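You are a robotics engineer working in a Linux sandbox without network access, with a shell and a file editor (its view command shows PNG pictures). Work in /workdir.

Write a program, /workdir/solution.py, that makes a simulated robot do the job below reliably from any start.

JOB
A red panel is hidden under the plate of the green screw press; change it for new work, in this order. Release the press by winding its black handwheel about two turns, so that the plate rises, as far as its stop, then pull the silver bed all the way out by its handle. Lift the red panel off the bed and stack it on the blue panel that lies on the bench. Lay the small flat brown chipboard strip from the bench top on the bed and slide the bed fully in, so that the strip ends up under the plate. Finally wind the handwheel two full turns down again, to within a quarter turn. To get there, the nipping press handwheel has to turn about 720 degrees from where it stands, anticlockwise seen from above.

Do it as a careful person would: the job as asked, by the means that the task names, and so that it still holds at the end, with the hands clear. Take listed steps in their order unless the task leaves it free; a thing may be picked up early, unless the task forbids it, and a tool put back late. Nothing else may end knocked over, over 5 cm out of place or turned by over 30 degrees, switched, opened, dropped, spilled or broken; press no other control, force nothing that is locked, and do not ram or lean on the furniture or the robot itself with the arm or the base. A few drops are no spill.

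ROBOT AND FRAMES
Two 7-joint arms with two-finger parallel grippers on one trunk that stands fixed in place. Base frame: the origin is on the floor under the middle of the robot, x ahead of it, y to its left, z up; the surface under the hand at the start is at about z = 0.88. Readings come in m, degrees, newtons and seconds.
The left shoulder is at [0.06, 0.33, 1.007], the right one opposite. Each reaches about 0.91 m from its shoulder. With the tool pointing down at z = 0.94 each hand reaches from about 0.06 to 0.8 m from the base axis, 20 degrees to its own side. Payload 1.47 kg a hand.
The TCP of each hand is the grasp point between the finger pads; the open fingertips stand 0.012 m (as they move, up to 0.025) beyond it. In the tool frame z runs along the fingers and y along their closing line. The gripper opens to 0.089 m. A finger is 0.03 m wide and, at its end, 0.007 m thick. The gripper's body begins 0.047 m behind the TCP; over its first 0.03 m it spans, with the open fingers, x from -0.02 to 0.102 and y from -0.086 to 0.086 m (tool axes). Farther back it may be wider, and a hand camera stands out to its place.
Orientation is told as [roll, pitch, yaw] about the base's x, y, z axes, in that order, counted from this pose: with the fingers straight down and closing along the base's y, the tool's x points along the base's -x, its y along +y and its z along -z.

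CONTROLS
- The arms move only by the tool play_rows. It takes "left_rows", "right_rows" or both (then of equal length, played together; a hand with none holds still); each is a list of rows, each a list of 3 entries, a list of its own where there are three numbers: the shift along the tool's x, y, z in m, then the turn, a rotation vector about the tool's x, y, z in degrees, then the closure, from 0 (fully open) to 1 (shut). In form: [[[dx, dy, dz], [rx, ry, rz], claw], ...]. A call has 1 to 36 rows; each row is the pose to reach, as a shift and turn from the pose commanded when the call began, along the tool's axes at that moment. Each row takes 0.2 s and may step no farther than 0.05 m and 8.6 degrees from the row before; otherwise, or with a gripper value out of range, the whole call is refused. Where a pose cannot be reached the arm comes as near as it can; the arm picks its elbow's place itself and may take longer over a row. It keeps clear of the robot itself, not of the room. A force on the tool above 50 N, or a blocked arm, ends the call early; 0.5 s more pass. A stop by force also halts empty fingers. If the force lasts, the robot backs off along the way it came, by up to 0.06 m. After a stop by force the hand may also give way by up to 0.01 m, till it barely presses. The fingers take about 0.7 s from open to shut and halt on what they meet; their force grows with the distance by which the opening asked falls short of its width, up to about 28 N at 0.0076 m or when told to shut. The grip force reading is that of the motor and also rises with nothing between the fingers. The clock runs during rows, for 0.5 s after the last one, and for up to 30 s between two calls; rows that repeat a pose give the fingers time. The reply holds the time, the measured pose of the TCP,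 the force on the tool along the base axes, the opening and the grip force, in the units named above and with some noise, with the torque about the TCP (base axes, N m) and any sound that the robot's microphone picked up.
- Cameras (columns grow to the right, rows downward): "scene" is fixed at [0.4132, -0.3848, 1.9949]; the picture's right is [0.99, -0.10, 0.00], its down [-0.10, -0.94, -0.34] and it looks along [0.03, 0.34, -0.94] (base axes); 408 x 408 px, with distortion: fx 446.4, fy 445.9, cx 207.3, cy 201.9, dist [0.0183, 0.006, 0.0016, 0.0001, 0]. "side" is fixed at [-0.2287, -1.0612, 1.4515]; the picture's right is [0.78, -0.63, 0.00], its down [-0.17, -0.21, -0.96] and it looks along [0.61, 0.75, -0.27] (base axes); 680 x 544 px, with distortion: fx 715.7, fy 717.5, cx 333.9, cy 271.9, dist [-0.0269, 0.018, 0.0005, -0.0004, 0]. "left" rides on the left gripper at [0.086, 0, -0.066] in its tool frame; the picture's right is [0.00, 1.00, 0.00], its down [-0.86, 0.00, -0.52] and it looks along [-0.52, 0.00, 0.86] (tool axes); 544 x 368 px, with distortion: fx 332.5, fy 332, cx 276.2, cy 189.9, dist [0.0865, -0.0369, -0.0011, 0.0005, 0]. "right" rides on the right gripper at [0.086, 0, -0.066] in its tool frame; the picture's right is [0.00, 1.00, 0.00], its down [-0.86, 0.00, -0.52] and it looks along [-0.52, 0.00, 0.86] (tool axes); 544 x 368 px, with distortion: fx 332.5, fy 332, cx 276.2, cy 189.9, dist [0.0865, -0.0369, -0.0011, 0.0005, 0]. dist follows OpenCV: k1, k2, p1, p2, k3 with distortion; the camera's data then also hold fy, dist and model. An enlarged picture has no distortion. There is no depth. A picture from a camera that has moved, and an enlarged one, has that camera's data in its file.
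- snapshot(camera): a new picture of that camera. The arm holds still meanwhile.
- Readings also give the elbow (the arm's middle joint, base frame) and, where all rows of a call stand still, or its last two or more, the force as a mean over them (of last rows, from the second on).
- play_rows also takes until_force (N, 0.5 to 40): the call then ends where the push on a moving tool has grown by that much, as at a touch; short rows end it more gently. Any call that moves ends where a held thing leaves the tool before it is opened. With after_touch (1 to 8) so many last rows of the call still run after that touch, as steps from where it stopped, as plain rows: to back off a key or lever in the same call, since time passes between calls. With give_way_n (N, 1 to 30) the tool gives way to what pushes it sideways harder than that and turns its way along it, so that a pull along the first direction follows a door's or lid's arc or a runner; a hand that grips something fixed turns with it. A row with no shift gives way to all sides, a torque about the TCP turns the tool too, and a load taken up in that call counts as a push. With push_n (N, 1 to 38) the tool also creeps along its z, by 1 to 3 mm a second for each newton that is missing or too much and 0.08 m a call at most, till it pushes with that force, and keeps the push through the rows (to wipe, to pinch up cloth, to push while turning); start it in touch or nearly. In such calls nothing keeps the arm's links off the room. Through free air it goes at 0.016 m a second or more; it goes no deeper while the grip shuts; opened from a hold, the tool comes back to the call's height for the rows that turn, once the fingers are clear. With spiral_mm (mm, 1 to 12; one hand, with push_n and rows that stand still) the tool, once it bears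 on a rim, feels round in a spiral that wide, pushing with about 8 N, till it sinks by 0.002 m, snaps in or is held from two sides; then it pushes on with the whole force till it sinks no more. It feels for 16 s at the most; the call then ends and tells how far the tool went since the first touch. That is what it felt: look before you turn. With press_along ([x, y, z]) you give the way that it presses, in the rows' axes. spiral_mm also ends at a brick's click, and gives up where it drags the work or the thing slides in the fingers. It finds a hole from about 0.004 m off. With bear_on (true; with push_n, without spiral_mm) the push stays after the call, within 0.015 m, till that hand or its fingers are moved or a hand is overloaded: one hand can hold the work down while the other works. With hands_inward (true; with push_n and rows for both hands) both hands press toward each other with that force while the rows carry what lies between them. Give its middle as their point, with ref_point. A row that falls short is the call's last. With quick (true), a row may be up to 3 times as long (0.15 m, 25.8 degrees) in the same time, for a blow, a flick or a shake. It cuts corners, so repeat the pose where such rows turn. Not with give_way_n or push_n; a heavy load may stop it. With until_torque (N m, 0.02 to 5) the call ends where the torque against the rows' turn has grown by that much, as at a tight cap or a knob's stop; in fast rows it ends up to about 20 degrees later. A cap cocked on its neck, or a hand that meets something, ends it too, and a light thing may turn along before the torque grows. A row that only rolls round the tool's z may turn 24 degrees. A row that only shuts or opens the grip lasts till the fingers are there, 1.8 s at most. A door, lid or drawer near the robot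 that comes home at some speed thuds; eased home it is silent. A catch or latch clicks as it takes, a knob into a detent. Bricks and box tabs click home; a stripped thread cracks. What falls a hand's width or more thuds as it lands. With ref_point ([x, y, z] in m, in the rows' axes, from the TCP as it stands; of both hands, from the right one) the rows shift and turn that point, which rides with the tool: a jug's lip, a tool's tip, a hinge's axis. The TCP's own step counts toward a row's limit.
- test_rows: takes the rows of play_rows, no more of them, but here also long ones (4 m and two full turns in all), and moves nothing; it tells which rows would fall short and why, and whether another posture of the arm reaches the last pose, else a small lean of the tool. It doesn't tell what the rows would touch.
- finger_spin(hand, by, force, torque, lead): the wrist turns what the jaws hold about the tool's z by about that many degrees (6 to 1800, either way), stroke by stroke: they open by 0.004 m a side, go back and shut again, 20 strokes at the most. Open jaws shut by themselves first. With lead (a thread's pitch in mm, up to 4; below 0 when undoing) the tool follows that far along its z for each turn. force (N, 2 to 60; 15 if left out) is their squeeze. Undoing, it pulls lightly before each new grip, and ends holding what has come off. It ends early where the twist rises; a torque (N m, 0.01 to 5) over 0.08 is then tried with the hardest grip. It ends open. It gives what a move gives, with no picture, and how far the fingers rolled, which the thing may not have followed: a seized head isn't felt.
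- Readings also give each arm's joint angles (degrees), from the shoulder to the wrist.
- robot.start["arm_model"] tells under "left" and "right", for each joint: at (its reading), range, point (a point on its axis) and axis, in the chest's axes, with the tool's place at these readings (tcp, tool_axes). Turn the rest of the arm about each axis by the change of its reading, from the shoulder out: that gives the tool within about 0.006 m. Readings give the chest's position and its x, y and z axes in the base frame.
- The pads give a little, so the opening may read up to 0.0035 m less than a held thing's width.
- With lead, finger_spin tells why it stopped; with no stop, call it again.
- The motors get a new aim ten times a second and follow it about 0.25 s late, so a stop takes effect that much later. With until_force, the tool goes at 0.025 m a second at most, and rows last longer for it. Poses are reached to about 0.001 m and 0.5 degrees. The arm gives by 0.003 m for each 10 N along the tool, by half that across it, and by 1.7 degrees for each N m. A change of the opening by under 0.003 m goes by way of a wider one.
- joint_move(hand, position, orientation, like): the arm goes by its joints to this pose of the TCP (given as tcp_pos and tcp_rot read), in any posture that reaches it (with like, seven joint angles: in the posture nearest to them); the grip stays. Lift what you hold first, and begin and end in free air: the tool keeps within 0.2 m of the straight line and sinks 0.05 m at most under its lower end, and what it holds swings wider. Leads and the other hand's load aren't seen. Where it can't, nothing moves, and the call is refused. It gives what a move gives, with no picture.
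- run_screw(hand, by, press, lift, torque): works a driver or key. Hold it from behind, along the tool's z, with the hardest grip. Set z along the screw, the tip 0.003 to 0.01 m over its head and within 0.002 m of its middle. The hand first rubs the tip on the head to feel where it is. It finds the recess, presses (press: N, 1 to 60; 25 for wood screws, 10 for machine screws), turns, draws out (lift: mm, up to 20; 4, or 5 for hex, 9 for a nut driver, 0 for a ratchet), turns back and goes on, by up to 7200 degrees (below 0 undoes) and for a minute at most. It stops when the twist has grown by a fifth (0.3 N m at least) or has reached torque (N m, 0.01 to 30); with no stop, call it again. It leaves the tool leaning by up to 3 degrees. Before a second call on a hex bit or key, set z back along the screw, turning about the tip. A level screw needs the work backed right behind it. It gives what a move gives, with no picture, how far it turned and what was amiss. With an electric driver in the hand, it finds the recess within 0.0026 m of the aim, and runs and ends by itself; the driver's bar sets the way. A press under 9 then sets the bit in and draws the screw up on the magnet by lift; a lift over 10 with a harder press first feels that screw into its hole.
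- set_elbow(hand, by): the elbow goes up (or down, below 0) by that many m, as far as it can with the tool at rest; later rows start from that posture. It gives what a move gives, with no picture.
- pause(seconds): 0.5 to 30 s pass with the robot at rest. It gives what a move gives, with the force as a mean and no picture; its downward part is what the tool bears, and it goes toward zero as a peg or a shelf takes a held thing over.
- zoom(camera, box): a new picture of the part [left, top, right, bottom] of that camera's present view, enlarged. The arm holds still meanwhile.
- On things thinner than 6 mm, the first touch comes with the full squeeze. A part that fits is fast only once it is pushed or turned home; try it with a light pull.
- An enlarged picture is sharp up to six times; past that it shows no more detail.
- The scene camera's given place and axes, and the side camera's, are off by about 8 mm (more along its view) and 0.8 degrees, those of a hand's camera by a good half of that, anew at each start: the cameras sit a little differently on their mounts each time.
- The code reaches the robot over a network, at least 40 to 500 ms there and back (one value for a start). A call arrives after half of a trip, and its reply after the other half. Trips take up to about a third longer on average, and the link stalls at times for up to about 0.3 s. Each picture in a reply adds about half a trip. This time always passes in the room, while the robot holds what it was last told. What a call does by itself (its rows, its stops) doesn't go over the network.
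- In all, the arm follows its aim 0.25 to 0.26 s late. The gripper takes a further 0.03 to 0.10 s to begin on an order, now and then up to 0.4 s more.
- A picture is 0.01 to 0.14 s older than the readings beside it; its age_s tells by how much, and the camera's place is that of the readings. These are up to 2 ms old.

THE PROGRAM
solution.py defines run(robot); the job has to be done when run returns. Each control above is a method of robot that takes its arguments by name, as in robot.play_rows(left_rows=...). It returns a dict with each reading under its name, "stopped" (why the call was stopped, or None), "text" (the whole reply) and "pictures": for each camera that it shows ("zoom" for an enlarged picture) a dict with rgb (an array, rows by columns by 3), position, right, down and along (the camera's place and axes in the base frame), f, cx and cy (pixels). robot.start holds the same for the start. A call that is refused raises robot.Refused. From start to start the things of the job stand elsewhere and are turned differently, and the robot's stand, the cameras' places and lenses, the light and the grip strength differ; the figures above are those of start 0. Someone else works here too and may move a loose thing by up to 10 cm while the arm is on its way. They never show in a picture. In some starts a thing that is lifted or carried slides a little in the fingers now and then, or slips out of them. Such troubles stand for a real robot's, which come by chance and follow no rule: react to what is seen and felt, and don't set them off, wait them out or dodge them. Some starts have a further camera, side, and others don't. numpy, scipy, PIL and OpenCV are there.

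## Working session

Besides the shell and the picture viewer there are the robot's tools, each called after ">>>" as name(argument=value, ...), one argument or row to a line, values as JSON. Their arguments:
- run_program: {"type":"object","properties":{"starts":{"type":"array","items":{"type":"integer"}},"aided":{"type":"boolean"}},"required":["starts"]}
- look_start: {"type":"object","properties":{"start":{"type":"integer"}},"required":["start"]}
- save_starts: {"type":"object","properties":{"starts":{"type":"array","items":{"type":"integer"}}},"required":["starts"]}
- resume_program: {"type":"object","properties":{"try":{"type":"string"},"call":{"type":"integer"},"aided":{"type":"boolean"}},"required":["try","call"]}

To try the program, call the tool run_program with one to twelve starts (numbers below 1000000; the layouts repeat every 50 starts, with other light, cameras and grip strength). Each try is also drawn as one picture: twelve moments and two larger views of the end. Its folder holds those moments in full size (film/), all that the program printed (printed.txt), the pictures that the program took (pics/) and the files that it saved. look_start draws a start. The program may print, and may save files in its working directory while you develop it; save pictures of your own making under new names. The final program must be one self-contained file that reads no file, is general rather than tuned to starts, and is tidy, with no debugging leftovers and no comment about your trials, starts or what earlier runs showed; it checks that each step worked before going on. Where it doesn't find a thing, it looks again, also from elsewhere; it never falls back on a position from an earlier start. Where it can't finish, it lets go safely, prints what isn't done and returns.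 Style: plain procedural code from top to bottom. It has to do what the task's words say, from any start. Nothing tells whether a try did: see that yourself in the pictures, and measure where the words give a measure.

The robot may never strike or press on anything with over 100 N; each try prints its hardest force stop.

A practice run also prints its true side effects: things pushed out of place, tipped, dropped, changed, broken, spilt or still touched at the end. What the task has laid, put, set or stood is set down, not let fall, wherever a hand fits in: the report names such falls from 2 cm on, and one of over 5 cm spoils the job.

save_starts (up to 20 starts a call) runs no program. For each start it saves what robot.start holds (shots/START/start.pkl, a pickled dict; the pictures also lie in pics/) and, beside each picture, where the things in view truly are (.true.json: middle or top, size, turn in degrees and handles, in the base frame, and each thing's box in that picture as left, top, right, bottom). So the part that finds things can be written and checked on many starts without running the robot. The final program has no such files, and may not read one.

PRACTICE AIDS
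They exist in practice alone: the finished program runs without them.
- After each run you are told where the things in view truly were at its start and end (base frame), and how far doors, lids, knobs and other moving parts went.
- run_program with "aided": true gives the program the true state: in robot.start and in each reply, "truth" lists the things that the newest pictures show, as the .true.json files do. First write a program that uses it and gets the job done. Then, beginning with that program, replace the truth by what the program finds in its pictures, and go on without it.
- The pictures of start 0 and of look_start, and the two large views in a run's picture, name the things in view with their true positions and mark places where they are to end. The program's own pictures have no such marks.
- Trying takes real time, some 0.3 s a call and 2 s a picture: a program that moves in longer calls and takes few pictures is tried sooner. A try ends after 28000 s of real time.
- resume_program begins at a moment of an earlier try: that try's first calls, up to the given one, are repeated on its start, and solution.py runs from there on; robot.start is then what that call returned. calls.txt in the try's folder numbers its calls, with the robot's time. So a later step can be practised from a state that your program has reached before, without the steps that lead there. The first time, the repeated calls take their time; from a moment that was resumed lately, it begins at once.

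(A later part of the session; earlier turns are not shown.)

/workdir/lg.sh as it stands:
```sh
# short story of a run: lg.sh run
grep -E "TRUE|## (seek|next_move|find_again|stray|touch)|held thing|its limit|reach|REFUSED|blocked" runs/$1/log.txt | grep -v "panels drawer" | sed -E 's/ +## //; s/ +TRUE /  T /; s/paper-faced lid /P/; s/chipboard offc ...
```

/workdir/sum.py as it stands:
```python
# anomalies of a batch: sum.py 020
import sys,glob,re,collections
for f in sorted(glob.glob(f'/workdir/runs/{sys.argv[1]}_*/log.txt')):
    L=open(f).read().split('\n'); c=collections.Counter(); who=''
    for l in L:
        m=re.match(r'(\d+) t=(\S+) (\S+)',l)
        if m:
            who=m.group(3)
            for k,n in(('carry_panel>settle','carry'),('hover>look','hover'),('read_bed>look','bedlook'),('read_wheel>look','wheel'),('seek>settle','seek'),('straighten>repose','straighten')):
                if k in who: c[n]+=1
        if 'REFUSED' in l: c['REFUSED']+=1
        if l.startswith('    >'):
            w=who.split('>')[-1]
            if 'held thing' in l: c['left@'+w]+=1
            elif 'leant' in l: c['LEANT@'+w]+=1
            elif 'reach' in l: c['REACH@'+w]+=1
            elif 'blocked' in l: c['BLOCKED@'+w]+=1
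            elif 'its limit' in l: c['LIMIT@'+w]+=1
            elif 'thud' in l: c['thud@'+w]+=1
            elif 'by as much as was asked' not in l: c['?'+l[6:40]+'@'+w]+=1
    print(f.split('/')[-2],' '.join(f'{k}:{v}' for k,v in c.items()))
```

>>> run_program(
  starts=[61,54,56,57,64,65,67,69,70,71,72,73],
  aided=true,
)

```text
start 61: the program ran to its end; ended at 476 s after 217 calls; force stops 0; side effects: none; picture: runs/024_start61/film.png
truly, at the start (base frame, m): nipping press handwheel middle [0.783, 0.02, 1.146], turned to 719.6 degrees (shut 0.0, open 1080.0); nipping press bed middle [0.757, 0.02, 0.917], slid to 0.0 (shut 0.0, open 0.15); paper-faced lid panel middle [0.535, -0.241, 0.885], turned -90.0 degrees; chipboard offcut middle [0.456, 0.075, 0.882], turned 25.0 degrees
truly, at the end (base frame, m): nipping press handwheel middle [0.783, 0.02, 1.146], turned to 721.8 degrees (shut 0.0, open 1080.0); nipping press bed middle [0.757, 0.02, 0.917], slid to 0.0 (shut 0.0, open 0.15); paper-faced lid panel middle [0.538, -0.241, 0.895], turned -91.0 degrees; paper-faced lid panel middle [0.535, -0.241, 0.885], turned -90.0 degrees; chipboard offcut middle [0.795, 0.021, 0.925], turned -1.0 degrees; foil press switch middle [0.733, 0.385, 1.108], turned to -8.0 degrees (shut -8.0, open 8.0); foil press dial middle [0.728, 0.462, 1.108], turned to -60.0 degrees (shut -60.0, open 60.0); paper-faced lid panel middle [0.638, 0.24, 0.885], turned 0.0 degrees; foil press lever middle [0.83, 0.333, 1.26], turned to -0.0 degrees (shut 0.0, open 60.0); sanding block middle [0.67, -0.42, 0.895], turned 0.0 degrees; hot foil head middle [0.795, 0.424, 1.008], slid to -0.0 (shut 0.0, open 0.04)
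truly, parts that move: nipping press handwheel turns from 0 (shut) to 1080 (open) degrees: 719.6 at the start, -0 to 721.8 on the way, 721.8 at the end; nipping press bed slides from 0 (shut) to 150 (open) mm: 0 at the start, 0 to 150 on the way, 0 at the end; foil press switch turns from -8 (shut) to 8 (open) degrees: -8 at the start, -8 to -8 on the way, -8 at the end; foil press dial turns from -60 (shut) to 60 (open) degrees: -60 at the start, -60 to -60 on the way, -60 at the end; foil press lever turns from 0 (shut) to 60 (open) degrees: -0 at the start, -0 to -0 on the way, -0 at the end; hot foil head slides from 0 (shut) to 40 (open) mm: -0 at the start, -0 to -0 on the way, -0 at the end; panels drawer slides from 0 (shut) to 340 (open) mm: 0 at the start, 0 to 0 on the way, 0 at the end; nipping press platen slides from 0 (shut) to 27 (open) mm: 18 at the start, 0 to 18 on the way, 18 at the end
The job is done.

start 54: the program ran to its end; ended at 506 s after 212 calls; force stops 0; side effects: none; picture: runs/024_start54/film.png
truly, at the start (base frame, m): nipping press handwheel middle [0.733, 0.07, 1.146], turned to 719.6 degrees (shut 0.0, open 1080.0); nipping press bed middle [0.707, 0.07, 0.917], slid to 0.0 (shut 0.0, open 0.15); paper-faced lid panel middle [0.367, -0.096, 0.885], turned 49.0 degrees; chipboard offcut middle [0.317, 0.244, 0.882], turned 7.0 degrees
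truly, at the end (base frame, m): nipping press handwheel middle [0.733, 0.07, 1.146], turned to 719.7 degrees (shut 0.0, open 1080.0); nipping press bed middle [0.707, 0.07, 0.917], slid to 0.0 (shut 0.0, open 0.15); paper-faced lid panel middle [0.366, -0.095, 0.895], turned -131.0 degrees; paper-faced lid panel middle [0.367, -0.096, 0.885], turned 49.0 degrees; chipboard offcut middle [0.746, 0.069, 0.925], turned 0.0 degrees; foil press switch middle [0.683, 0.435, 1.108], turned to -8.0 degrees (shut -8.0, open 8.0); foil press dial middle [0.678, 0.512, 1.108], turned to -60.0 degrees (shut -60.0, open 60.0); foil press lever middle [0.78, 0.383, 1.26], turned to -0.0 degrees (shut 0.0, open 60.0); paper-faced lid panel middle [0.584, 0.29, 0.885], turned 0.0 degrees; sanding block middle [0.62, -0.37, 0.895], turned 0.0 degrees; empty tape core middle [0.595, -0.48, 0.889], turned -90.0 degrees; paste brush middle [0.68, -0.285, 0.888], turned 0.0 degrees; hot foil head middle [0.745, 0.474, 1.008], slid to -0.0 (shut 0.0, open 0.04)
truly, parts that move: nipping press handwheel turns from 0 (shut) to 1080 (open) degrees: 719.6 at the start, -0 to 719.7 on the way, 719.7 at the end; nipping press bed slides from 0 (shut) to 150 (open) mm: 0 at the start, 0 to 150 on the way, 0 at the end; foil press switch turns from -8 (shut) to 8 (open) degrees: -8 at the start, -8 to -8 on the way, -8 at the end; foil press dial turns from -60 (shut) to 60 (open) degrees: -60 at the start, -60 to -60 on the way, -60 at the end; foil press lever turns from 0 (shut) to 60 (open) degrees: -0 at the start, -0 to -0 on the way, -0 at the end; hot foil head slides from 0 (shut) to 40 (open) mm: -0 at the start, -0 to -0 on the way, -0 at the end; nipping press platen slides from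 0 (shut) to 27 (open) mm: 18 at the start, 0 to 18 on the way, 18 at the end; tape drawer slides from 0 (shut) to 340 (open) mm: 0 at the start, 0 to 0 on the way, 0 at the end
The job is done.

start 56: the program ran to its end; ended at 444 s after 201 calls; force stops 0; side effects: none; picture: runs/024_start56/film.png
truly, at the start (base frame, m): nipping press handwheel middle [0.733, -0.03, 1.146], turned to 719.6 degrees (shut 0.0, open 1080.0); nipping press bed middle [0.707, -0.03, 0.917], slid to 0.0 (shut 0.0, open 0.15); paper-faced lid panel middle [0.745, -0.03, 0.927], turned -90.0 degrees; paper-faced lid panel middle [0.307, -0.093, 0.885], turned 108.0 degrees; chipboard offcut middle [0.368, 0.095, 0.882], turned -145.0 degrees
truly, at the end (base frame, m): nipping press handwheel middle [0.733, -0.03, 1.146], turned to 720.1 degrees (shut 0.0, open 1080.0); nipping press bed middle [0.707, -0.03, 0.917], slid to 0.0 (shut 0.0, open 0.15); paper-faced lid panel middle [0.307, -0.092, 0.895], turned -71.0 degrees; paper-faced lid panel middle [0.307, -0.093, 0.885], turned 108.0 degrees; chipboard offcut middle [0.747, -0.029, 0.925], turned -180.0 degrees; foil press switch middle [0.683, 0.335, 1.108], turned to -8.0 degrees (shut -8.0, open 8.0); foil press dial middle [0.678, 0.412, 1.108], turned to -60.0 degrees (shut -60.0, open 60.0); foil press lever middle [0.78, 0.283, 1.26], turned to -0.0 degrees (shut 0.0, open 60.0); paper-faced lid panel middle [0.588, 0.19, 0.885], turned 0.0 degrees; hot foil head middle [0.745, 0.374, 1.008], slid to -0.0 (shut 0.0, open 0.04); sanding block middle [0.62, -0.47, 0.895], turned 0.0 degrees; foil press bed middle [0.707, 0.38, 0.917], slid to 0.0 (shut 0.0, open 0.15); paste brush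 middle [0.68, -0.385, 0.888], turned 0.0 degrees
truly, parts that move: nipping press handwheel turns from 0 (shut) to 1080 (open) degrees: 719.6 at the start, 0.1 to 720.1 on the way, 720.1 at the end; nipping press bed slides from 0 (shut) to 150 (open) mm: 0 at the start, 0 to 150 on the way, 0 at the end; foil press switch turns from -8 (shut) to 8 (open) degrees: -8 at the start, -8 to -8 on the way, -8 at the end; foil press dial turns from -60 (shut) to 60 (open) degrees: -60 at the start, -60 to -60 on the way, -60 at the end; foil press lever turns from 0 (shut) to 60 (open) degrees: -0 at the start, -0 to -0 on the way, -0 at the end; hot foil head slides from 0 (shut) to 40 (open) mm: -0 at the start, -0 to -0 on the way, -0 at the end; foil press bed slides from 0 (shut) to 150 (open) mm: 0 at the start, 0 to 0 on the way, 0 at the end; nipping press platen slides from 0 (shut) to 27 (open) mm: 18 at the start, 0 to 18 on the way, 18 at the end
The job is done.

start 57: the program ran to its end; ended at 447 s after 194 calls; force stops 0; side effects: none; picture: runs/024_start57/film.png
truly, at the start (base frame, m): nipping press handwheel middle [0.783, -0.03, 1.146], turned to 719.6 degrees (shut 0.0, open 1080.0); nipping press bed middle [0.757, -0.03, 0.917], slid to 0.0 (shut 0.0, open 0.15); paper-faced lid panel middle [0.795, -0.03, 0.927], turned -90.0 degrees; paper-faced lid panel middle [0.412, -0.04, 0.885], turned 89.0 degrees; chipboard offcut middle [0.404, 0.135, 0.882], turned -25.0 degrees
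truly, at the end (base frame, m): nipping press handwheel middle [0.783, -0.031, 1.146], turned to 716.9 degrees (shut 0.0, open 1080.0); nipping press bed middle [0.757, -0.03, 0.917], slid to -0.0 (shut 0.0, open 0.15); paper-faced lid panel middle [0.414, -0.04, 0.895], turned -91.0 degrees; paper-faced lid panel middle [0.412, -0.04, 0.885], turned 89.0 degrees; chipboard offcut middle [0.796, -0.031, 0.925], turned 0.0 degrees; foil press switch middle [0.733, 0.335, 1.108], turned to -8.0 degrees (shut -8.0, open 8.0); foil press dial middle [0.728, 0.412, 1.108], turned to -60.0 degrees (shut -60.0, open 60.0); foil press lever middle [0.83, 0.283, 1.26], turned to -0.0 degrees (shut 0.0, open 60.0); hot foil head middle [0.795, 0.374, 1.008], slid to -0.0 (shut 0.0, open 0.04); sanding block middle [0.67, -0.47, 0.895], turned 0.0 degrees
truly, parts that move: nipping press handwheel turns from 0 (shut) to 1080 (open) degrees: 719.6 at the start, -0 to 719.6 on the way, 716.9 at the end; nipping press bed slides from 0 (shut) to 150 (open) mm: 0 at the start, 0 to 150 on the way, -0 at the end; foil press switch turns from -8 (shut) to 8 (open) degrees: -8 at the start, -8 to -8 on the way, -8 at the end; foil press dial turns from -60 (shut) to 60 (open) degrees: -60 at the start, -60 to -60 on the way, -60 at the end; foil press lever turns from 0 (shut) to 60 (open) degrees: -0 at the start, -0 to -0 on the way, -0 at the end; hot foil head slides from 0 (shut) to 40 (open) mm: -0 at the start, -0 to -0 on the way, -0 at the end; panels drawer slides from 0 (shut) to 340 (open) mm: 0 at the start, 0 to 0 on the way, 0 at the end; nipping press platen slides from 0 (shut) to 27 (open) mm: 18 at the start, 0 to 18 on the way, 17.9 at the end
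The job is done.

start 64: the program ran to its end; ended at 553 s after 229 calls; force stops 0; side effects: none; picture: runs/024_start64/film.png
truly, at the start (base frame, m): nipping press handwheel middle [0.733, 0.07, 1.146], turned to 719.6 degrees (shut 0.0, open 1080.0); nipping press bed middle [0.707, 0.07, 0.917], slid to 0.0 (shut 0.0, open 0.15); paper-faced lid panel middle [0.745, 0.07, 0.927], turned -90.0 degrees; paper-faced lid panel middle [0.35, -0.24, 0.885], turned -64.0 degrees; chipboard offcut middle [0.44, 0.292, 0.882], turned -148.0 degrees
truly, at the end (base frame, m): nipping press handwheel middle [0.733, 0.069, 1.146], turned to 716.5 degrees (shut 0.0, open 1080.0); nipping press bed middle [0.707, 0.07, 0.917], slid to -0.0 (shut 0.0, open 0.15); paper-faced lid panel middle [0.412, -0.295, 0.895], turned -64.0 degrees; paper-faced lid panel middle [0.411, -0.294, 0.885], turned -64.0 degrees; chipboard offcut middle [0.748, 0.071, 0.925], turned -180.0 degrees; foil press switch middle [0.683, 0.435, 1.108], turned to -8.0 degrees (shut -8.0, open 8.0); foil press dial middle [0.678, 0.512, 1.108], turned to -60.0 degrees (shut -60.0, open 60.0); foil press lever middle [0.78, 0.383, 1.26], turned to -0.0 degrees (shut 0.0, open 60.0); sanding block middle [0.62, -0.37, 0.895], turned 0.0 degrees; empty tape core middle [0.595, -0.48, 0.889], turned -90.0 degrees; paper-faced lid panel middle [0.679, 0.29, 0.885], turned 0.0 degrees; paste brush middle [0.68, -0.285, 0.888], turned 0.0 degrees; hot foil head middle [0.745, 0.474, 1.008], slid to -0.0 (shut 0.0, open 0.04)
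truly, parts that move: nipping press handwheel turns from 0 (shut) to 1080 (open) degrees: 719.6 at the start, -0 to 719.6 on the way, 716.5 at the end; nipping press bed slides from 0 (shut) to 150 (open) mm: 0 at the start, 0 to 150 on the way, -0 at the end; foil press switch turns from -8 (shut) to 8 (open) degrees: -8 at the start, -8 to -8 on the way, -8 at the end; foil press dial turns from -60 (shut) to 60 (open) degrees: -60 at the start, -60 to -60 on the way, -60 at the end; foil press lever turns from 0 (shut) to 60 (open) degrees: -0 at the start, -0 to -0 on the way, -0 at the end; hot foil head slides from 0 (shut) to 40 (open) mm: -0 at the start, -0 to -0 on the way, -0 at the end; nipping press platen slides from 0 (shut) to 27 (open) mm: 18 at the start, 0 to 18 on the way, 17.9 at the end; panels drawer slides from 0 (shut) to 340 (open) mm: 0 at the start, 0 to 0 on the way, 0 at the end
The job is done.

start 65: the program ran to its end; ended at 633 s after 233 calls; force stops 0; side effects: none; picture: runs/024_start65/film.png
truly, at the start (base frame, m): nipping press handwheel middle [0.733, 0.02, 1.146], turned to 719.6 degrees (shut 0.0, open 1080.0); nipping press bed middle [0.707, 0.02, 0.917], slid to 0.0 (shut 0.0, open 0.15); paper-faced lid panel middle [0.745, 0.02, 0.927], turned -90.0 degrees; paper-faced lid panel middle [0.364, 0.078, 0.885], turned 8.0 degrees; chipboard offcut middle [0.39, 0.179, 0.882], turned 88.0 degrees
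truly, at the end (base frame, m): nipping press handwheel middle [0.733, 0.02, 1.146], turned to 720.0 degrees (shut 0.0, open 1080.0); nipping press bed middle [0.707, 0.02, 0.917], slid to -0.0 (shut 0.0, open 0.15); paper-faced lid panel middle [0.413, 0.064, 0.895], turned 10.0 degrees; paper-faced lid panel middle [0.413, 0.065, 0.885], turned 9.0 degrees; chipboard offcut middle [0.745, 0.017, 0.925], turned 0.0 degrees; foil press switch middle [0.683, 0.385, 1.108], turned to -8.0 degrees (shut -8.0, open 8.0); foil press dial middle [0.678, 0.462, 1.108], turned to -60.0 degrees (shut -60.0, open 60.0); foil press lever middle [0.78, 0.333, 1.26], turned to -0.0 degrees (shut 0.0, open 60.0); paper-faced lid panel middle [0.607, 0.24, 0.885], turned 0.0 degrees; sanding block middle [0.62, -0.42, 0.895], turned 0.0 degrees; hot foil head middle [0.745, 0.424, 1.008], slid to -0.0 (shut 0.0, open 0.04); paste brush middle [0.68, -0.335, 0.888], turned 0.0 degrees; foil press bed middle [0.707, 0.43, 0.917], slid to 0.0 (shut 0.0, open 0.15); empty tape core middle [0.595, -0.53, 0.889], turned -90.0 degrees
truly, parts that move: nipping press handwheel turns from 0 (shut) to 1080 (open) degrees: 719.6 at the start, -0 to 720 on the way, 720 at the end; nipping press bed slides from 0 (shut) to 150 (open) mm: 0 at the start, 0 to 150 on the way, -0 at the end; foil press switch turns from -8 (shut) to 8 (open) degrees: -8 at the start, -8 to -8 on the way, -8 at the end; foil press dial turns from -60 (shut) to 60 (open) degrees: -60 at the start, -60 to -60 on the way, -60 at the end; foil press lever turns from 0 (shut) to 60 (open) degrees: -0 at the start, -0 to -0 on the way, -0 at the end; hot foil head slides from 0 (shut) to 40 (open) mm: -0 at the start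, -0 to -0 on the way, -0 at the end; foil press bed slides from 0 (shut) to 150 (open) mm: 0 at the start, 0 to 0 on the way, 0 at the end; nipping press platen slides from 0 (shut) to 27 (open) mm: 18 at the start, 0 to 18 on the way, 18 at the end
The job is done.

start 67: the program ran to its end; ended at 496 s after 235 calls; force stops 0; side effects: none; picture: runs/024_start67/film.png
truly, at the start (base frame, m): nipping press handwheel middle [0.733, -0.03, 1.146], turned to 719.6 degrees (shut 0.0, open 1080.0); nipping press bed middle [0.707, -0.03, 0.917], slid to 0.0 (shut 0.0, open 0.15); paper-faced lid panel middle [0.745, -0.03, 0.927], turned -90.0 degrees; paper-faced lid panel middle [0.402, -0.089, 0.885], turned -172.0 degrees; chipboard offcut middle [0.357, 0.219, 0.882], turned -92.0 degrees
truly, at the end (base frame, m): nipping press handwheel middle [0.733, -0.031, 1.146], turned to 715.3 degrees (shut 0.0, open 1080.0); nipping press bed middle [0.707, -0.03, 0.917], slid to 0.0 (shut 0.0, open 0.15); paper-faced lid panel middle [0.404, -0.091, 0.895], turned -172.0 degrees; paper-faced lid panel middle [0.402, -0.089, 0.885], turned -172.0 degrees; chipboard offcut middle [0.745, -0.029, 0.925], turned 180.0 degrees; foil press switch middle [0.683, 0.335, 1.108], turned to -8.0 degrees (shut -8.0, open 8.0); foil press dial middle [0.678, 0.412, 1.108], turned to -60.0 degrees (shut -60.0, open 60.0); foil press lever middle [0.78, 0.283, 1.26], turned to -0.0 degrees (shut 0.0, open 60.0); hot foil head middle [0.745, 0.374, 1.008], slid to -0.0 (shut 0.0, open 0.04); sanding block middle [0.62, -0.47, 0.895], turned 0.0 degrees; foil press bed middle [0.707, 0.38, 0.917], slid to 0.0 (shut 0.0, open 0.15); paste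 brush middle [0.68, -0.385, 0.888], turned 0.0 degrees; paper-faced lid panel middle [0.684, 0.19, 0.885], turned 0.0 degrees
truly, parts that move: nipping press handwheel turns from 0 (shut) to 1080 (open) degrees: 719.6 at the start, -0 to 719.6 on the way, 715.3 at the end; nipping press bed slides from 0 (shut) to 150 (open) mm: 0 at the start, 0 to 150 on the way, 0 at the end; foil press switch turns from -8 (shut) to 8 (open) degrees: -8 at the start, -8 to -8 on the way, -8 at the end; foil press dial turns from -60 (shut) to 60 (open) degrees: -60 at the start, -60 to -60 on the way, -60 at the end; foil press lever turns from 0 (shut) to 60 (open) degrees: -0 at the start, -0 to -0 on the way, -0 at the end; hot foil head slides from 0 (shut) to 40 (open) mm: -0 at the start, -0 to -0 on the way, -0 at the end; foil press bed slides from 0 (shut) to 150 (open) mm: 0 at the start, 0 to 0 on the way, 0 at the end; nipping press platen slides from 0 (shut) to 27 (open) mm: 18 at the start, 0 to 18 on the way, 17.9 at the end
The job is done.

start 69: the program ran to its end; ended at 587 s after 242 calls; force stops 0; side effects: none; picture: runs/024_start69/film.png
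truly, at the start (base frame, m): nipping press handwheel middle [0.733, -0.03, 1.146], turned to 719.6 degrees (shut 0.0, open 1080.0); nipping press bed middle [0.707, -0.03, 0.917], slid to 0.0 (shut 0.0, open 0.15); paper-faced lid panel middle [0.335, -0.088, 0.885], turned -163.0 degrees; chipboard offcut middle [0.569, 0.207, 0.882], turned 18.0 degrees
truly, at the end (base frame, m): nipping press handwheel middle [0.733, -0.03, 1.146], turned to 720.5 degrees (shut 0.0, open 1080.0); nipping press bed middle [0.707, -0.03, 0.917], slid to -0.0 (shut 0.0, open 0.15); paper-faced lid panel middle [0.336, -0.088, 0.895], turned -162.0 degrees; paper-faced lid panel middle [0.335, -0.088, 0.885], turned -163.0 degrees; chipboard offcut middle [0.745, -0.029, 0.925], turned 0.0 degrees; foil press switch middle [0.683, 0.335, 1.108], turned to -8.0 degrees (shut -8.0, open 8.0); foil press dial middle [0.678, 0.412, 1.108], turned to -60.0 degrees (shut -60.0, open 60.0); foil press lever middle [0.78, 0.283, 1.26], turned to -0.0 degrees (shut 0.0, open 60.0); hot foil head middle [0.745, 0.374, 1.008], slid to -0.0 (shut 0.0, open 0.04); sanding block middle [0.62, -0.47, 0.895], turned 0.0 degrees; foil press bed middle [0.707, 0.38, 0.917], slid to 0.0 (shut 0.0, open 0.15); paste brush middle [0.68, -0.385, 0.888], turned 0.0 degrees
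truly, parts that move: nipping press handwheel turns from 0 (shut) to 1080 (open) degrees: 719.6 at the start, -0 to 720.5 on the way, 720.5 at the end; nipping press bed slides from 0 (shut) to 150 (open) mm: 0 at the start, 0 to 150 on the way, -0 at the end; foil press switch turns from -8 (shut) to 8 (open) degrees: -8 at the start, -8 to -8 on the way, -8 at the end; foil press dial turns from -60 (shut) to 60 (open) degrees: -60 at the start, -60 to -60 on the way, -60 at the end; foil press lever turns from 0 (shut) to 60 (open) degrees: -0 at the start, -0 to -0 on the way, -0 at the end; hot foil head slides from 0 (shut) to 40 (open) mm: -0 at the start, -0 to -0 on the way, -0 at the end; foil press bed slides from 0 (shut) to 150 (open) mm: 0 at the start, 0 to 0 on the way, 0 at the end; nipping press platen slides from 0 (shut) to 27 (open) mm: 18 at the start, 0 to 18 on the way, 18 at the end
The job is done.

start 70: the program ran to its end; ended at 518 s after 208 calls; force stops 0; side effects: none; picture: runs/024_start70/film.png
truly, at the start (base frame, m): nipping press handwheel middle [0.733, 0.02, 1.146], turned to 719.6 degrees (shut 0.0, open 1080.0); nipping press bed middle [0.707, 0.02, 0.917], slid to 0.0 (shut 0.0, open 0.15); paper-faced lid panel middle [0.386, 0.051, 0.885], turned -161.0 degrees; chipboard offcut middle [0.334, 0.214, 0.882], turned 162.0 degrees
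truly, at the end (base frame, m): nipping press handwheel middle [0.733, 0.02, 1.146], turned to 718.7 degrees (shut 0.0, open 1080.0); nipping press bed middle [0.707, 0.02, 0.917], slid to -0.0 (shut 0.0, open 0.15); paper-faced lid panel middle [0.339, -0.01, 0.895], turned -162.0 degrees; paper-faced lid panel middle [0.338, -0.01, 0.885], turned -162.0 degrees; chipboard offcut middle [0.744, 0.02, 0.925], turned 180.0 degrees; foil press switch middle [0.683, 0.385, 1.108], turned to -8.0 degrees (shut -8.0, open 8.0); foil press dial middle [0.678, 0.462, 1.108], turned to -60.0 degrees (shut -60.0, open 60.0); foil press lever middle [0.78, 0.333, 1.26], turned to -0.0 degrees (shut 0.0, open 60.0); paper-faced lid panel middle [0.561, 0.24, 0.885], turned 0.0 degrees; sanding block middle [0.62, -0.42, 0.895], turned 0.0 degrees; hot foil head middle [0.745, 0.424, 1.008], slid to -0.0 (shut 0.0, open 0.04); paste brush middle [0.68, -0.335, 0.888], turned 0.0 degrees; foil press bed middle [0.707, 0.43, 0.917], slid to 0.0 (shut 0.0, open 0.15); empty tape core middle [0.595, -0.53, 0.889], turned -90.0 degrees
truly, parts that move: nipping press handwheel turns from 0 (shut) to 1080 (open) degrees: 719.6 at the start, -0 to 719.6 on the way, 718.7 at the end; nipping press bed slides from 0 (shut) to 150 (open) mm: 0 at the start, 0 to 150 on the way, -0 at the end; foil press switch turns from -8 (shut) to 8 (open) degrees: -8 at the start, -8 to -8 on the way, -8 at the end; foil press dial turns from -60 (shut) to 60 (open) degrees: -60 at the start, -60 to -60 on the way, -60 at the end; foil press lever turns from 0 (shut) to 60 (open) degrees: -0 at the start, -0 to -0 on the way, -0 at the end; hot foil head slides from 0 (shut) to 40 (open) mm: -0 at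 the start, -0 to -0 on the way, -0 at the end; foil press bed slides from 0 (shut) to 150 (open) mm: 0 at the start, 0 to 0 on the way, 0 at the end; nipping press platen slides from 0 (shut) to 27 (open) mm: 18 at the start, 0 to 18 on the way, 18 at the end
The job is done.

start 71: the program ran to its end; ended at 565 s after 219 calls; force stops 0; side effects: none; picture: runs/024_start71/film.png
truly, at the start (base frame, m): nipping press handwheel middle [0.783, 0.02, 1.146], turned to 719.6 degrees (shut 0.0, open 1080.0); nipping press bed middle [0.757, 0.02, 0.917], slid to 0.0 (shut 0.0, open 0.15); paper-faced lid panel middle [0.384, -0.369, 0.885], turned 155.0 degrees; chipboard offcut middle [0.382, 0.153, 0.882], turned -46.0 degrees
truly, at the end (base frame, m): nipping press handwheel middle [0.783, 0.02, 1.146], turned to 719.2 degrees (shut 0.0, open 1080.0); nipping press bed middle [0.757, 0.02, 0.917], slid to 0.0 (shut 0.0, open 0.15); paper-faced lid panel middle [0.386, -0.369, 0.895], turned 154.0 degrees; paper-faced lid panel middle [0.384, -0.369, 0.885], turned 155.0 degrees; chipboard offcut middle [0.796, 0.02, 0.925], turned 0.0 degrees; foil press switch middle [0.733, 0.385, 1.108], turned to -8.0 degrees (shut -8.0, open 8.0); foil press dial middle [0.728, 0.462, 1.108], turned to -60.0 degrees (shut -60.0, open 60.0); paper-faced lid panel middle [0.616, 0.24, 0.885], turned 0.0 degrees; foil press lever middle [0.83, 0.333, 1.26], turned to -0.0 degrees (shut 0.0, open 60.0); sanding block middle [0.67, -0.42, 0.895], turned 0.0 degrees; hot foil head middle [0.795, 0.424, 1.008], slid to -0.0 (shut 0.0, open 0.04)
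truly, parts that move: nipping press handwheel turns from 0 (shut) to 1080 (open) degrees: 719.6 at the start, 0 to 719.6 on the way, 719.2 at the end; nipping press bed slides from 0 (shut) to 150 (open) mm: 0 at the start, 0 to 150 on the way, 0 at the end; foil press switch turns from -8 (shut) to 8 (open) degrees: -8 at the start, -8 to -8 on the way, -8 at the end; foil press dial turns from -60 (shut) to 60 (open) degrees: -60 at the start, -60 to -60 on the way, -60 at the end; foil press lever turns from 0 (shut) to 60 (open) degrees: -0 at the start, -0 to -0 on the way, -0 at the end; hot foil head slides from 0 (shut) to 40 (open) mm: -0 at the start, -0 to -0 on the way, -0 at the end; panels drawer slides from 0 (shut) to 340 (open) mm: 0 at the start, 0 to 0 on the way, 0 at the end; nipping press platen slides from 0 (shut) to 27 (open) mm: 18 at the start, 0 to 18 on the way, 18 at the end
The job is done.

start 72: the program ran to its end; ended at 500 s after 233 calls; force stops 0; side effects: none; picture: runs/024_start72/film.png
truly, at the start (base frame, m): nipping press handwheel middle [0.733, -0.03, 1.146], turned to 719.6 degrees (shut 0.0, open 1080.0); nipping press bed middle [0.707, -0.03, 0.917], slid to 0.0 (shut 0.0, open 0.15); paper-faced lid panel middle [0.745, -0.03, 0.927], turned -90.0 degrees; paper-faced lid panel middle [0.495, -0.194, 0.885], turned 154.0 degrees; chipboard offcut middle [0.36, 0.053, 0.882], turned -180.0 degrees
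truly, at the end (base frame, m): nipping press handwheel middle [0.733, -0.03, 1.146], turned to 718.6 degrees (shut 0.0, open 1080.0); nipping press bed middle [0.707, -0.03, 0.917], slid to -0.0 (shut 0.0, open 0.15); paper-faced lid panel middle [0.495, -0.194, 0.895], turned 154.0 degrees; paper-faced lid panel middle [0.495, -0.194, 0.885], turned 154.0 degrees; chipboard offcut middle [0.746, -0.03, 0.925], turned -180.0 degrees; foil press switch middle [0.683, 0.335, 1.108], turned to -8.0 degrees (shut -8.0, open 8.0); foil press dial middle [0.678, 0.412, 1.108], turned to -60.0 degrees (shut -60.0, open 60.0); foil press lever middle [0.78, 0.283, 1.26], turned to -0.0 degrees (shut 0.0, open 60.0); paper-faced lid panel middle [0.572, 0.19, 0.885], turned 0.0 degrees; hot foil head middle [0.745, 0.374, 1.008], slid to -0.0 (shut 0.0, open 0.04); sanding block middle [0.62, -0.47, 0.895], turned 0.0 degrees; foil press bed middle [0.707, 0.38, 0.917], slid to 0.0 (shut 0.0, open 0.15); paste brush middle [0.68, -0.385, 0.888], turned 0.0 degrees
truly, parts that move: nipping press handwheel turns from 0 (shut) to 1080 (open) degrees: 719.6 at the start, 0.1 to 719.6 on the way, 718.6 at the end; nipping press bed slides from 0 (shut) to 150 (open) mm: 0 at the start, 0 to 150 on the way, -0 at the end; foil press switch turns from -8 (shut) to 8 (open) degrees: -8 at the start, -8 to -8 on the way, -8 at the end; foil press dial turns from -60 (shut) to 60 (open) degrees: -60 at the start, -60 to -60 on the way, -60 at the end; foil press lever turns from 0 (shut) to 60 (open) degrees: -0 at the start, -0 to -0 on the way, -0 at the end; hot foil head slides from 0 (shut) to 40 (open) mm: -0 at the start, -0 to -0 on the way, -0 at the end; foil press bed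 slides from 0 (shut) to 150 (open) mm: 0 at the start, 0 to 0 on the way, 0 at the end; nipping press platen slides from 0 (shut) to 27 (open) mm: 18 at the start, 0 to 18 on the way, 18 at the end
The job is done.

start 73: the program ran to its end; ended at 455 s after 203 calls; force stops 0; side effects: none; picture: runs/024_start73/film.png
truly, at the start (base frame, m): nipping press handwheel middle [0.733, -0.03, 1.146], turned to 719.6 degrees (shut 0.0, open 1080.0); nipping press bed middle [0.707, -0.03, 0.917], slid to 0.0 (shut 0.0, open 0.15); paper-faced lid panel middle [0.36, -0.315, 0.885], turned 146.0 degrees; chipboard offcut middle [0.336, 0.096, 0.882], turned 71.0 degrees; nipping press bed plate top [0.745, -0.03, 0.922], turned -90.0 degrees; foil press dial middle [0.678, 0.412, 1.108], turned to -60.0 degrees (shut -60.0, open 60.0)
truly, at the end (base frame, m): nipping press handwheel middle [0.733, -0.03, 1.146], turned to 720.3 degrees (shut 0.0, open 1080.0); nipping press bed middle [0.707, -0.03, 0.917], slid to 0.0 (shut 0.0, open 0.15); paper-faced lid panel middle [0.362, -0.314, 0.895], turned -33.0 degrees; paper-faced lid panel middle [0.36, -0.315, 0.885], turned 146.0 degrees; chipboard offcut middle [0.743, -0.032, 0.925], turned 0.0 degrees; foil press switch middle [0.683, 0.335, 1.108], turned to -8.0 degrees (shut -8.0, open 8.0); foil press dial middle [0.678, 0.412, 1.108], turned to -60.0 degrees (shut -60.0, open 60.0); foil press lever middle [0.78, 0.283, 1.26], turned to -0.0 degrees (shut 0.0, open 60.0); hot foil head middle [0.745, 0.374, 1.008], slid to -0.0 (shut 0.0, open 0.04); sanding block middle [0.62, -0.47, 0.895], turned 0.0 degrees; foil press bed middle [0.707, 0.38, 0.917], slid to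 0.0 (shut 0.0, open 0.15); paste brush middle [0.68, -0.385, 0.888], turned 0.0 degrees
truly, parts that move: nipping press handwheel turns from 0 (shut) to 1080 (open) degrees: 719.6 at the start, 0.1 to 720.3 on the way, 720.3 at the end; nipping press bed slides from 0 (shut) to 150 (open) mm: 0 at the start, 0 to 150 on the way, 0 at the end; foil press dial turns from -60 (shut) to 60 (open) degrees: -60 at the start, -60 to -60 on the way, -60 at the end; foil press switch turns from -8 (shut) to 8 (open) degrees: -8 at the start, -8 to -8 on the way, -8 at the end; foil press lever turns from 0 (shut) to 60 (open) degrees: -0 at the start, -0 to -0 on the way, -0 at the end; hot foil head slides from 0 (shut) to 40 (open) mm: -0 at the start, -0 to -0 on the way, -0 at the end; foil press bed slides from 0 (shut) to 150 (open) mm: 0 at the start, 0 to 0 on the way, 0 at the end; nipping press platen slides from 0 (shut) to 27 (open) mm: 18 at the start, 0 to 18 on the way, 18 at the end
The job is done.
```

```bash
cd /workdir && python3 sum.py 024; cp solution.py v/good_024.py; for s in 64 65 70; do echo == $s; sh lg.sh 024_start$s | grep -v "held thing" | cut -c1-150; done
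```

```text
024_start54 straighten:1 wheel:28 left@wind:5 seek:8 bedlook:4 carry:2 hover:1 thud@slide_bed:1
024_start56 straighten:3 wheel:28 left@wind:7 seek:7 bedlook:4 carry:1 hover:1 thud@slide_bed:1
024_start57 straighten:3 wheel:25 seek:8 bedlook:4 carry:1 hover:2 left@carry_strip:1
024_start61 straighten:1 wheel:26 left@wind:3 seek:9 hover:3 bedlook:4 carry:1 left@carry_strip:1 thud@slide_bed:1
024_start64 straighten:3 wheel:26 left@wind:3 seek:9 bedlook:6 carry:2 left@let_go_of_panel:1 hover:2 left@carry_strip:1
024_start65 straighten:3 wheel:26 left@wind:4 seek:9 bedlook:8 carry:2 hover:1
024_start67 straighten:4 wheel:26 left@wind:5 seek:9 bedlook:8 carry:2 hover:1
024_start69 straighten:3 wheel:25 left@wind:5 seek:11 hover:4 bedlook:4 carry:2 left@carry_strip:1
024_start70 straighten:1 wheel:27 left@wind:4 seek:8 bedlook:4 carry:2 hover:1 thud@slide_bed:1
024_start71 straighten:3 wheel:28 left@wind:7 seek:8 bedlook:4 carry:2 hover:1
024_start72 straighten:1 wheel:27 left@wind:4 seek:9 bedlook:8 carry:2 hover:1
024_start73 straighten:2 wheel:26 left@wind:4 seek:8 bedlook:4 carry:1 hover:2 left@carry_strip:1
== 64
  T P [0.35, -0.24, 0.885] -64.0 0
  T S [0.44, 0.292, 0.882] -148.0 0
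seek 7.6s -> {blue={[0.351,-0.240,0.889] -63 slope=(0.000,0.000) c0.999 s1.000} red=None strip={[0.441,0.291,0.883] -58 slope=(0.000,0.000) c0.995 s1.
seek 7.7s -> {blue={[0.351,-0.240,0.889] -63 slope=(0.000,0.000) c0.998 s1.000} red=None strip={[0.441,0.291,0.883] -58 slope=(0.000,0.000) c0.989 s1.
  T P [0.595, 0.07, 0.927] -90.0 0
seek 8.8s -> {blue={[0.351,-0.24,0.889] -63 slope=(0.000,0.000) c0.998 s1.000} red={[0.595,0.069,0.931] 89 slope=(0.000,0.000) c0.999 s0.664} strip={[
stray_blue 0.1s -> 0.000
stray_blue 0.1s -> 0.000
next_move 1.9s -> {hold={span=0.160 left=20 right=20} goal={[0.351,-0.24,0.899] -63 slope=(0.000,0.000) c0.998 s1.000}}
find_again 0.3s -> {[0.594,0.069,0.931] 89 slope=(0.000,0.000) c1.000 s0.940}
find_again 0.3s -> {[0.594,0.069,0.931] 89 slope=(0.000,0.000) c1.000 s0.940}
find_again 0.3s -> {[0.594,0.069,0.931] 89 slope=(0.000,0.000) c1.000 s0.940}
  T P [0.352, -0.24, 0.895] -64.0 0
  T P [0.41, -0.294, 0.885] -64.0 0
seek 7.0s -> {blue={[0.411,-0.293,0.889] -63 slope=(0.000,0.000) c0.998 s0.687} red={[0.353,-0.240,0.899] -63 slope=(0.000,0.000) c1.000 s1.000} strip
stray_blue 0.1s -> 0.000
stray_blue 0.1s -> 0.000
next_move 1.8s -> {hold={span=0.160 left=20 right=20} goal={[0.411,-0.293,0.899] -63 slope=(0.000,0.000) c0.998 s0.687}}
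find_again 0.3s -> {[0.353,-0.240,0.899] -63 slope=(-0.000,-0.000) c0.973 s0.948}
find_again 0.3s -> {[0.344,-0.227,0.898] -62 slope=(0.055,-0.109) c0.421 s0.933}
find_again 0.3s -> {[0.353,-0.240,0.899] -63 slope=(-0.000,-0.000) c0.973 s0.948}
  T P [0.412, -0.295, 0.895] -64.0 0
  T P [0.411, -0.294, 0.885] -64.0 0
seek 8.2s -> {blue=None red={[0.413,-0.295,0.899] -64 slope=(0.000,0.000) c1.000 s1.000} strip={[0.441,0.291,0.883] -58 slope=(0.000,0.000) c0.996 s1.
stray_blue 0.0s -> 0.000
stray_blue 0.0s -> 0.000
seek 9.4s -> {blue=None red={[0.413,-0.295,0.899] -64 slope=(0.000,0.000) c1.000 s1.000} strip={[0.441,0.291,0.883] -58 slope=(0.000,0.000) c0.998 s1.
find_again 0.2s -> {[0.440,0.291,0.883] -58 slope=(0.000,0.000) c0.987 s1.000}
touch_down 0.0s -> -0.001
  T S [0.459, 0.27, 0.882] -152.0 0
seek 8.8s -> {blue=None red={[0.413,-0.295,0.899] -63 slope=(0.000,0.000) c1.000 s0.978} strip={[0.460,0.269,0.883] -61 slope=(0.000,0.000) c0.915 s1.
find_again 0.3s -> {[0.459,0.269,0.883] -61 slope=(0.000,0.000) c0.974 s1.000}
touch_down 0.0s -> -0.001
touch_down 0.0s -> 0.003
  T S [0.598, 0.071, 0.925] -180.0 0
seek 9.5s -> {blue=None red={[0.413,-0.295,0.899] -64 slope=(0.000,0.000) c1.000 s1.000} strip={[0.598,0.070,0.925] -89 slope=(0.000,0.000) c0.987 s1.
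seek 9.9s -> {blue=None red={[0.413,-0.295,0.899] -64 slope=(0.000,0.000) c1.000 s1.000} strip=None}
== 65
  T P [0.364, 0.078, 0.885] 8.0 0
  T S [0.39, 0.179, 0.882] 88.0 0
  T P [0.607, 0.24, 0.885] 0.0 0
seek 9.4s -> {blue={[0.364,0.077,0.889] 7 slope=(0.000,0.000) c0.992 s0.776} red=None strip={[0.390,0.178,0.883] -1 slope=(0.000,0.000) c0.995 s1.000}
seek 9.0s -> {blue={[0.364,0.077,0.889] 7 slope=(0.000,0.000) c0.999 s0.761} red=None strip={[0.390,0.178,0.883] -1 slope=(0.000,0.000) c0.994 s1.000}
  T P [0.595, 0.02, 0.927] -90.0 0
seek 11.4s -> {blue={[0.364,0.077,0.889] 7 slope=(0.000,0.000) c0.927 s0.590} red={[0.594,0.019,0.931] -89 slope=(0.000,0.000) c1.000 s0.634} strip={[
stray_blue 0.1s -> 0.000
stray_blue 0.0s -> 0.000
next_move 1.4s -> {hold={span=0.160 left=20 right=20} goal={[0.381,-0.156,0.889] yaw=135 slope=(0.000,0.000) c1.000 s0.634}}
find_again 0.3s -> {[0.594,0.019,0.931] 89 slope=(0.000,0.000) c1.000 s0.933}
find_again 0.3s -> {[0.594,0.019,0.931] 89 slope=(0.000,0.000) c1.000 s0.933}
find_again 0.3s -> {[0.594,0.019,0.931] 89 slope=(0.000,0.000) c1.000 s0.933}
  T P [0.384, -0.156, 0.885] -45.0 0
seek 8.4s -> {blue={[0.364,0.078,0.889] 7 slope=(0.000,0.000) c0.948 s0.590} red={[0.384,-0.156,0.889] -45 slope=(0.000,0.000) c1.000 s1.000} strip={[
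stray_blue 0.1s -> 0.000
stray_blue 0.1s -> 0.000
next_move 0.8s -> 0.084
  T P [0.413, 0.065, 0.885] 9.0 0
seek 5.7s -> {blue={[0.412,0.064,0.889] 9 slope=(0.000,0.000) c0.935 s0.843} red={[0.384,-0.156,0.889] -45 slope=(0.000,0.000) c1.000 s1.000} strip={[
stray_blue 0.1s -> 0.000
stray_blue 0.1s -> 0.000
next_move 0.7s -> {hold={span=0.110 left=20 right=20} goal={[0.412,0.064,0.899] 9 slope=(0.000,0.000) c0.935 s0.843}}
find_again 0.3s -> {[0.383,-0.156,0.889] -44 slope=(-0.000,-0.000) c1.000 s0.694}
find_again 0.3s -> {[0.383,-0.156,0.889] -44 slope=(-0.000,-0.000) c1.000 s0.694}
find_again 0.3s -> {[0.383,-0.156,0.889] -44 slope=(-0.000,-0.000) c1.000 s0.694}
  T P [0.413, 0.064, 0.895] 10.0 0
seek 11.8s -> {blue=None red={[0.412,0.064,0.899] 9 slope=(0.000,0.000) c0.938 s0.806} strip={[0.390,0.178,0.883] -2 slope=(0.000,0.000) c0.995 s1.000
stray_blue 0.1s -> 0.000
stray_blue 0.1s -> 0.000
seek 10.2s -> {blue=None red={[0.413,0.064,0.899] 10 slope=(0.000,0.000) c0.940 s0.530} strip={[0.390,0.178,0.883] -1 slope=(0.000,0.000) c0.999 s1.00
find_again 0.3s -> {[0.390,0.178,0.883] -1 slope=(0.000,0.000) c0.989 s1.000}
touch_down 0.0s -> -0.001
touch_down 0.0s -> 0.003
  T S [0.595, 0.017, 0.925] 0.0 0
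seek 10.0s -> {blue=None red={[0.413,0.064,0.899] 9 slope=(0.000,0.000) c0.955 s0.545} strip={[0.595,0.017,0.925] -89 slope=(0.000,0.000) c0.952 s1.00
seek 11.6s -> {blue=None red={[0.412,0.064,0.899] 10 slope=(0.000,0.000) c1.000 s0.821} strip=None}
== 70
  T P [0.386, 0.051, 0.885] -161.0 0
  T S [0.334, 0.214, 0.882] 162.0 0
  T P [0.561, 0.24, 0.885] 0.0 0
seek 8.5s -> {blue={[0.385,0.051,0.890] 18 slope=(0.000,0.000) c1.000 s0.731} red=None strip={[0.333,0.214,0.884] 72 slope=(0.000,0.000) c0.996 s0.958
seek 7.9s -> {blue={[0.386,0.051,0.890] 18 slope=(0.000,0.000) c1.000 s0.724} red=None strip={[0.333,0.214,0.884] 71 slope=(0.000,0.000) c0.999 s1.000
  T P [0.595, 0.02, 0.927] -90.0 0
  T P [0.338, -0.01, 0.885] -162.0 0
seek 10.8s -> {blue={[0.338,-0.009,0.890] 18 slope=(0.000,0.000) c0.865 s0.642} red={[0.595,0.020,0.932] 89 slope=(0.000,0.000) c1.000 s0.642} strip={
stray_blue 0.1s -> 0.000
stray_blue 0.1s -> 0.000
next_move 1.6s -> {hold={span=0.160 left=20 right=20} goal={[0.404,-0.179,0.890] yaw=45 slope=(0.000,0.000) c1.000 s0.642}}
find_again 0.3s -> {[0.594,0.02,0.932] 89 slope=(0.000,0.000) c1.000 s0.925}
find_again 0.3s -> {[0.594,0.02,0.932] 89 slope=(0.000,0.000) c1.000 s0.925}
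find_again 0.3s -> {[0.594,0.02,0.932] 89 slope=(0.000,0.000) c1.000 s0.925}
  T P [0.404, -0.179, 0.885] -135.0 0
seek 8.0s -> {blue={[0.338,-0.009,0.890] 18 slope=(0.000,0.000) c0.868 s0.649} red={[0.404,-0.178,0.890] 44 slope=(0.000,0.000) c1.000 s1.000} strip={
stray_blue 0.0s -> 0.000
stray_blue 0.1s -> 0.000
next_move 0.6s -> {hold={span=0.110 left=20 right=20} goal={[0.338,-0.009,0.900] 18 slope=(0.000,0.000) c0.868 s0.649}}
find_again 0.2s -> {[0.404,-0.179,0.890] 44 slope=(-0.000,-0.000) c1.000 s0.799}
find_again 0.2s -> {[0.404,-0.179,0.890] 44 slope=(-0.000,-0.000) c1.000 s0.799}
find_again 0.2s -> {[0.404,-0.179,0.890] 44 slope=(-0.000,-0.000) c1.000 s0.799}
  T P [0.339, -0.01, 0.895] -162.0 0
seek 11.8s -> {blue=None red={[0.338,-0.009,0.900] 18 slope=(0.000,0.000) c0.809 s0.612} strip={[0.334,0.214,0.884] 71 slope=(0.000,0.000) c0.995 s1.0
stray_blue 0.1s -> 0.000
stray_blue 0.1s -> 0.000
seek 10.8s -> {blue=None red={[0.338,-0.009,0.900] 18 slope=(0.000,0.000) c0.819 s0.634} strip={[0.333,0.214,0.884] 71 slope=(0.000,0.000) c0.997 s1.0
find_again 0.3s -> {[0.334,0.213,0.884] 71 slope=(0.000,0.000) c0.994 s0.833}
touch_down 0.0s -> -0.001
touch_down 0.0s -> 0.003
  T S [0.594, 0.02, 0.925] 180.0 0
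seek 9.5s -> {blue=None red={[0.338,-0.009,0.900] 18 slope=(0.000,0.000) c0.820 s0.634} strip={[0.594,0.020,0.926] -89 slope=(0.000,0.000) c0.999 s1.0
seek 10.1s -> {blue=None red={[0.338,-0.009,0.900] 18 slope=(0.000,0.000) c1.000 s0.627} strip={[0.387,0.342,0.884] -82 slope=(0.000,0.000) c0.309 s0.
```

```bash
cd /workdir && for s in 54 56 61 70; do echo == $s; grep -B4 -A2 "thud" runs/024_start$s/log.txt | cut -c1-230; done; echo; grep -A3 "push_bed_in>slide_bed .*until_force': 14" runs/024_start57/log.txt | cut -c1-230
```

```text
== 54
155 t=366.1 push_bed_in>slide_bed  {'until_force': 8} | r n=6 p=[0.4025,0.072,0.9305] F=[0.8,-0.7,0.9] w=0.0324 g=0.0 q=[51,8,1,115,-12,49,-29]
156 t=367.4 push_bed_in>slide_bed>set_opening   | r n=1 p=[0.4042,0.0719,0.9309] F=[1.99,0.0,-0.14] w=0.0095 g=19.6 q=[51,8,1,115,-12,49,-30]
157 t=370.2 push_bed_in>slide_bed   | r n=10 p=[0.5413,0.0718,0.931] F=[-2.9,-1.4,1.7] w=0.0095 g=20.1 q=[44,25,-3,91,-7,54,-44]
158 t=374.8 push_bed_in>slide_bed  {'until_force': 14} | r n=22 p=[0.554,0.0718,0.9307] F=[-0.7,0.6,1.0] w=0.0095 g=19.4 q=[44,27,-3,88,-7,55,-45]
    > heard: thud
    > stopped in row 19 (right hand): the force on the tool changed by as much as was asked; the commanded pose now lies on the row's line, as far along as the tool got
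159 t=377.1 push_bed_in>slide_bed   | r n=2 p=[0.5542,0.0714,0.9696] F=[0.2,0.2,-0.6] w=0.0325 g=0.0 q=[43,25,-2,84,-7,60,-45]
== 56
144 t=311.2 push_bed_in>slide_bed  {'until_force': 8} | r n=6 p=[0.4015,-0.0304,0.9299] F=[0.6,0.5,0.7] w=0.0325 g=0.0 q=[25,-6,18,132,-9,45,-40]
145 t=312.5 push_bed_in>slide_bed>set_opening   | r n=1 p=[0.4038,-0.0303,0.9309] F=[3.06,0.16,-0.18] w=0.0097 g=20.6 q=[25,-6,18,132,-9,45,-40]
146 t=315.1 push_bed_in>slide_bed   | r n=10 p=[0.5403,-0.0305,0.9308] F=[-3.5,-4.0,3.0] w=0.0097 g=20.0 q=[20,14,14,108,-13,48,-47]
147 t=319.7 push_bed_in>slide_bed  {'until_force': 14} | r n=22 p=[0.5539,-0.0305,0.9307] F=[-2.4,-3.7,3.1] w=0.0097 g=20.1 q=[20,16,14,105,-13,50,-49]
    > heard: thud
    > stopped in row 20 (right hand): the force on the tool changed by as much as was asked; the commanded pose now lies on the row's line, as far along as the tool got
148 t=321.3 push_bed_in>slide_bed   | r n=2 p=[0.554,-0.032,0.9706] F=[-0.4,-0.6,0.0] w=0.0324 g=0.1 q=[20,13,14,102,-12,54,-50]
== 61
163 t=356.5 push_bed_in>slide_bed  {'until_force': 8} | r n=6 p=[0.4538,0.0197,0.9308] F=[0.3,0.8,-0.9] w=0.0318 g=0.2 q=[42,7,1,116,-11,48,-38]
164 t=357.8 push_bed_in>slide_bed>set_opening   | r n=1 p=[0.4539,0.0205,0.9311] F=[1.0,0.76,-0.19] w=0.01 g=28.1 q=[42,7,1,116,-11,48,-38]
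165 t=360.3 push_bed_in>slide_bed   | r n=10 p=[0.5901,0.0207,0.931] F=[-4.6,0.4,1.6] w=0.01 g=27.4 q=[37,27,-2,89,-7,54,-51]
166 t=364.9 push_bed_in>slide_bed  {'until_force': 14} | r n=22 p=[0.6036,0.0206,0.9308] F=[-0.7,0.5,0.5] w=0.01 g=28.3 q=[36,29,-2,86,-6,55,-52]
    > heard: thud
    > stopped in row 20 (right hand): the force on the tool changed by as much as was asked; the commanded pose now lies on the row's line, as far along as the tool got
167 t=366.8 push_bed_in>slide_bed   | r n=2 p=[0.6039,0.0196,0.9689] F=[0.0,-0.4,0.0] w=0.0324 g=0.0 q=[36,27,-2,82,-6,60,-52]
== 70
154 t=381.0 push_bed_in>slide_bed  {'until_force': 8} | r n=6 p=[0.4045,0.0215,0.9315] F=[-0.5,-0.2,-0.2] w=0.0318 g=0.0 q=[46,1,2,124,-12,47,-33]
155 t=383.6 push_bed_in>slide_bed>set_opening   | r n=1 p=[0.404,0.0215,0.9326] F=[-0.97,-0.34,0.5] w=0.0101 g=27.6 q=[46,1,2,123,-12,47,-34]
156 t=386.5 push_bed_in>slide_bed   | r n=10 p=[0.5431,0.0216,0.9326] F=[-3.3,-1.8,3.2] w=0.0101 g=27.4 q=[41,19,-3,100,-7,51,-48]
157 t=390.8 push_bed_in>slide_bed  {'until_force': 14} | r n=22 p=[0.5534,0.0216,0.9324] F=[-4.4,-0.6,0.3] w=0.0097 g=27.8 q=[40,21,-3,98,-7,51,-49]
    > heard: thud
    > stopped in row 17 (right hand): the force on the tool changed by as much as was asked; the commanded pose now lies on the row's line, as far along as the tool got
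158 t=393.0 push_bed_in>slide_bed   | r n=2 p=[0.5538,0.0215,0.9687] F=[0.4,0.0,-0.5] w=0.0322 g=0.1 q=[40,19,-3,94,-7,56,-48]

149 t=335.6 push_bed_in>slide_bed  {'until_force': 14} | r n=22 p=[0.6041,-0.0304,0.9295] F=[0.2,1.4,-0.3] w=0.0095 g=28.3 q=[20,24,11,94,-13,52,-52]
    > stopped in row 20 (right hand): the force on the tool changed by as much as was asked; the commanded pose now lies on the row's line, as far along as the tool got
150 t=337.6 push_bed_in>slide_bed   | r n=2 p=[0.6044,-0.0302,0.969] F=[0.2,0.2,0.0] w=0.0326 g=0.0 q=[20,22,11,91,-12,57,-52]
151 t=339.0 slide_bed>read_bed   | r n=3 p=[0.5638,-0.0316,1.0686] F=[0.1,0.2,1.1] w=0.0705 g=0.1 q=[21,13,13,87,-10,70,-52]
```

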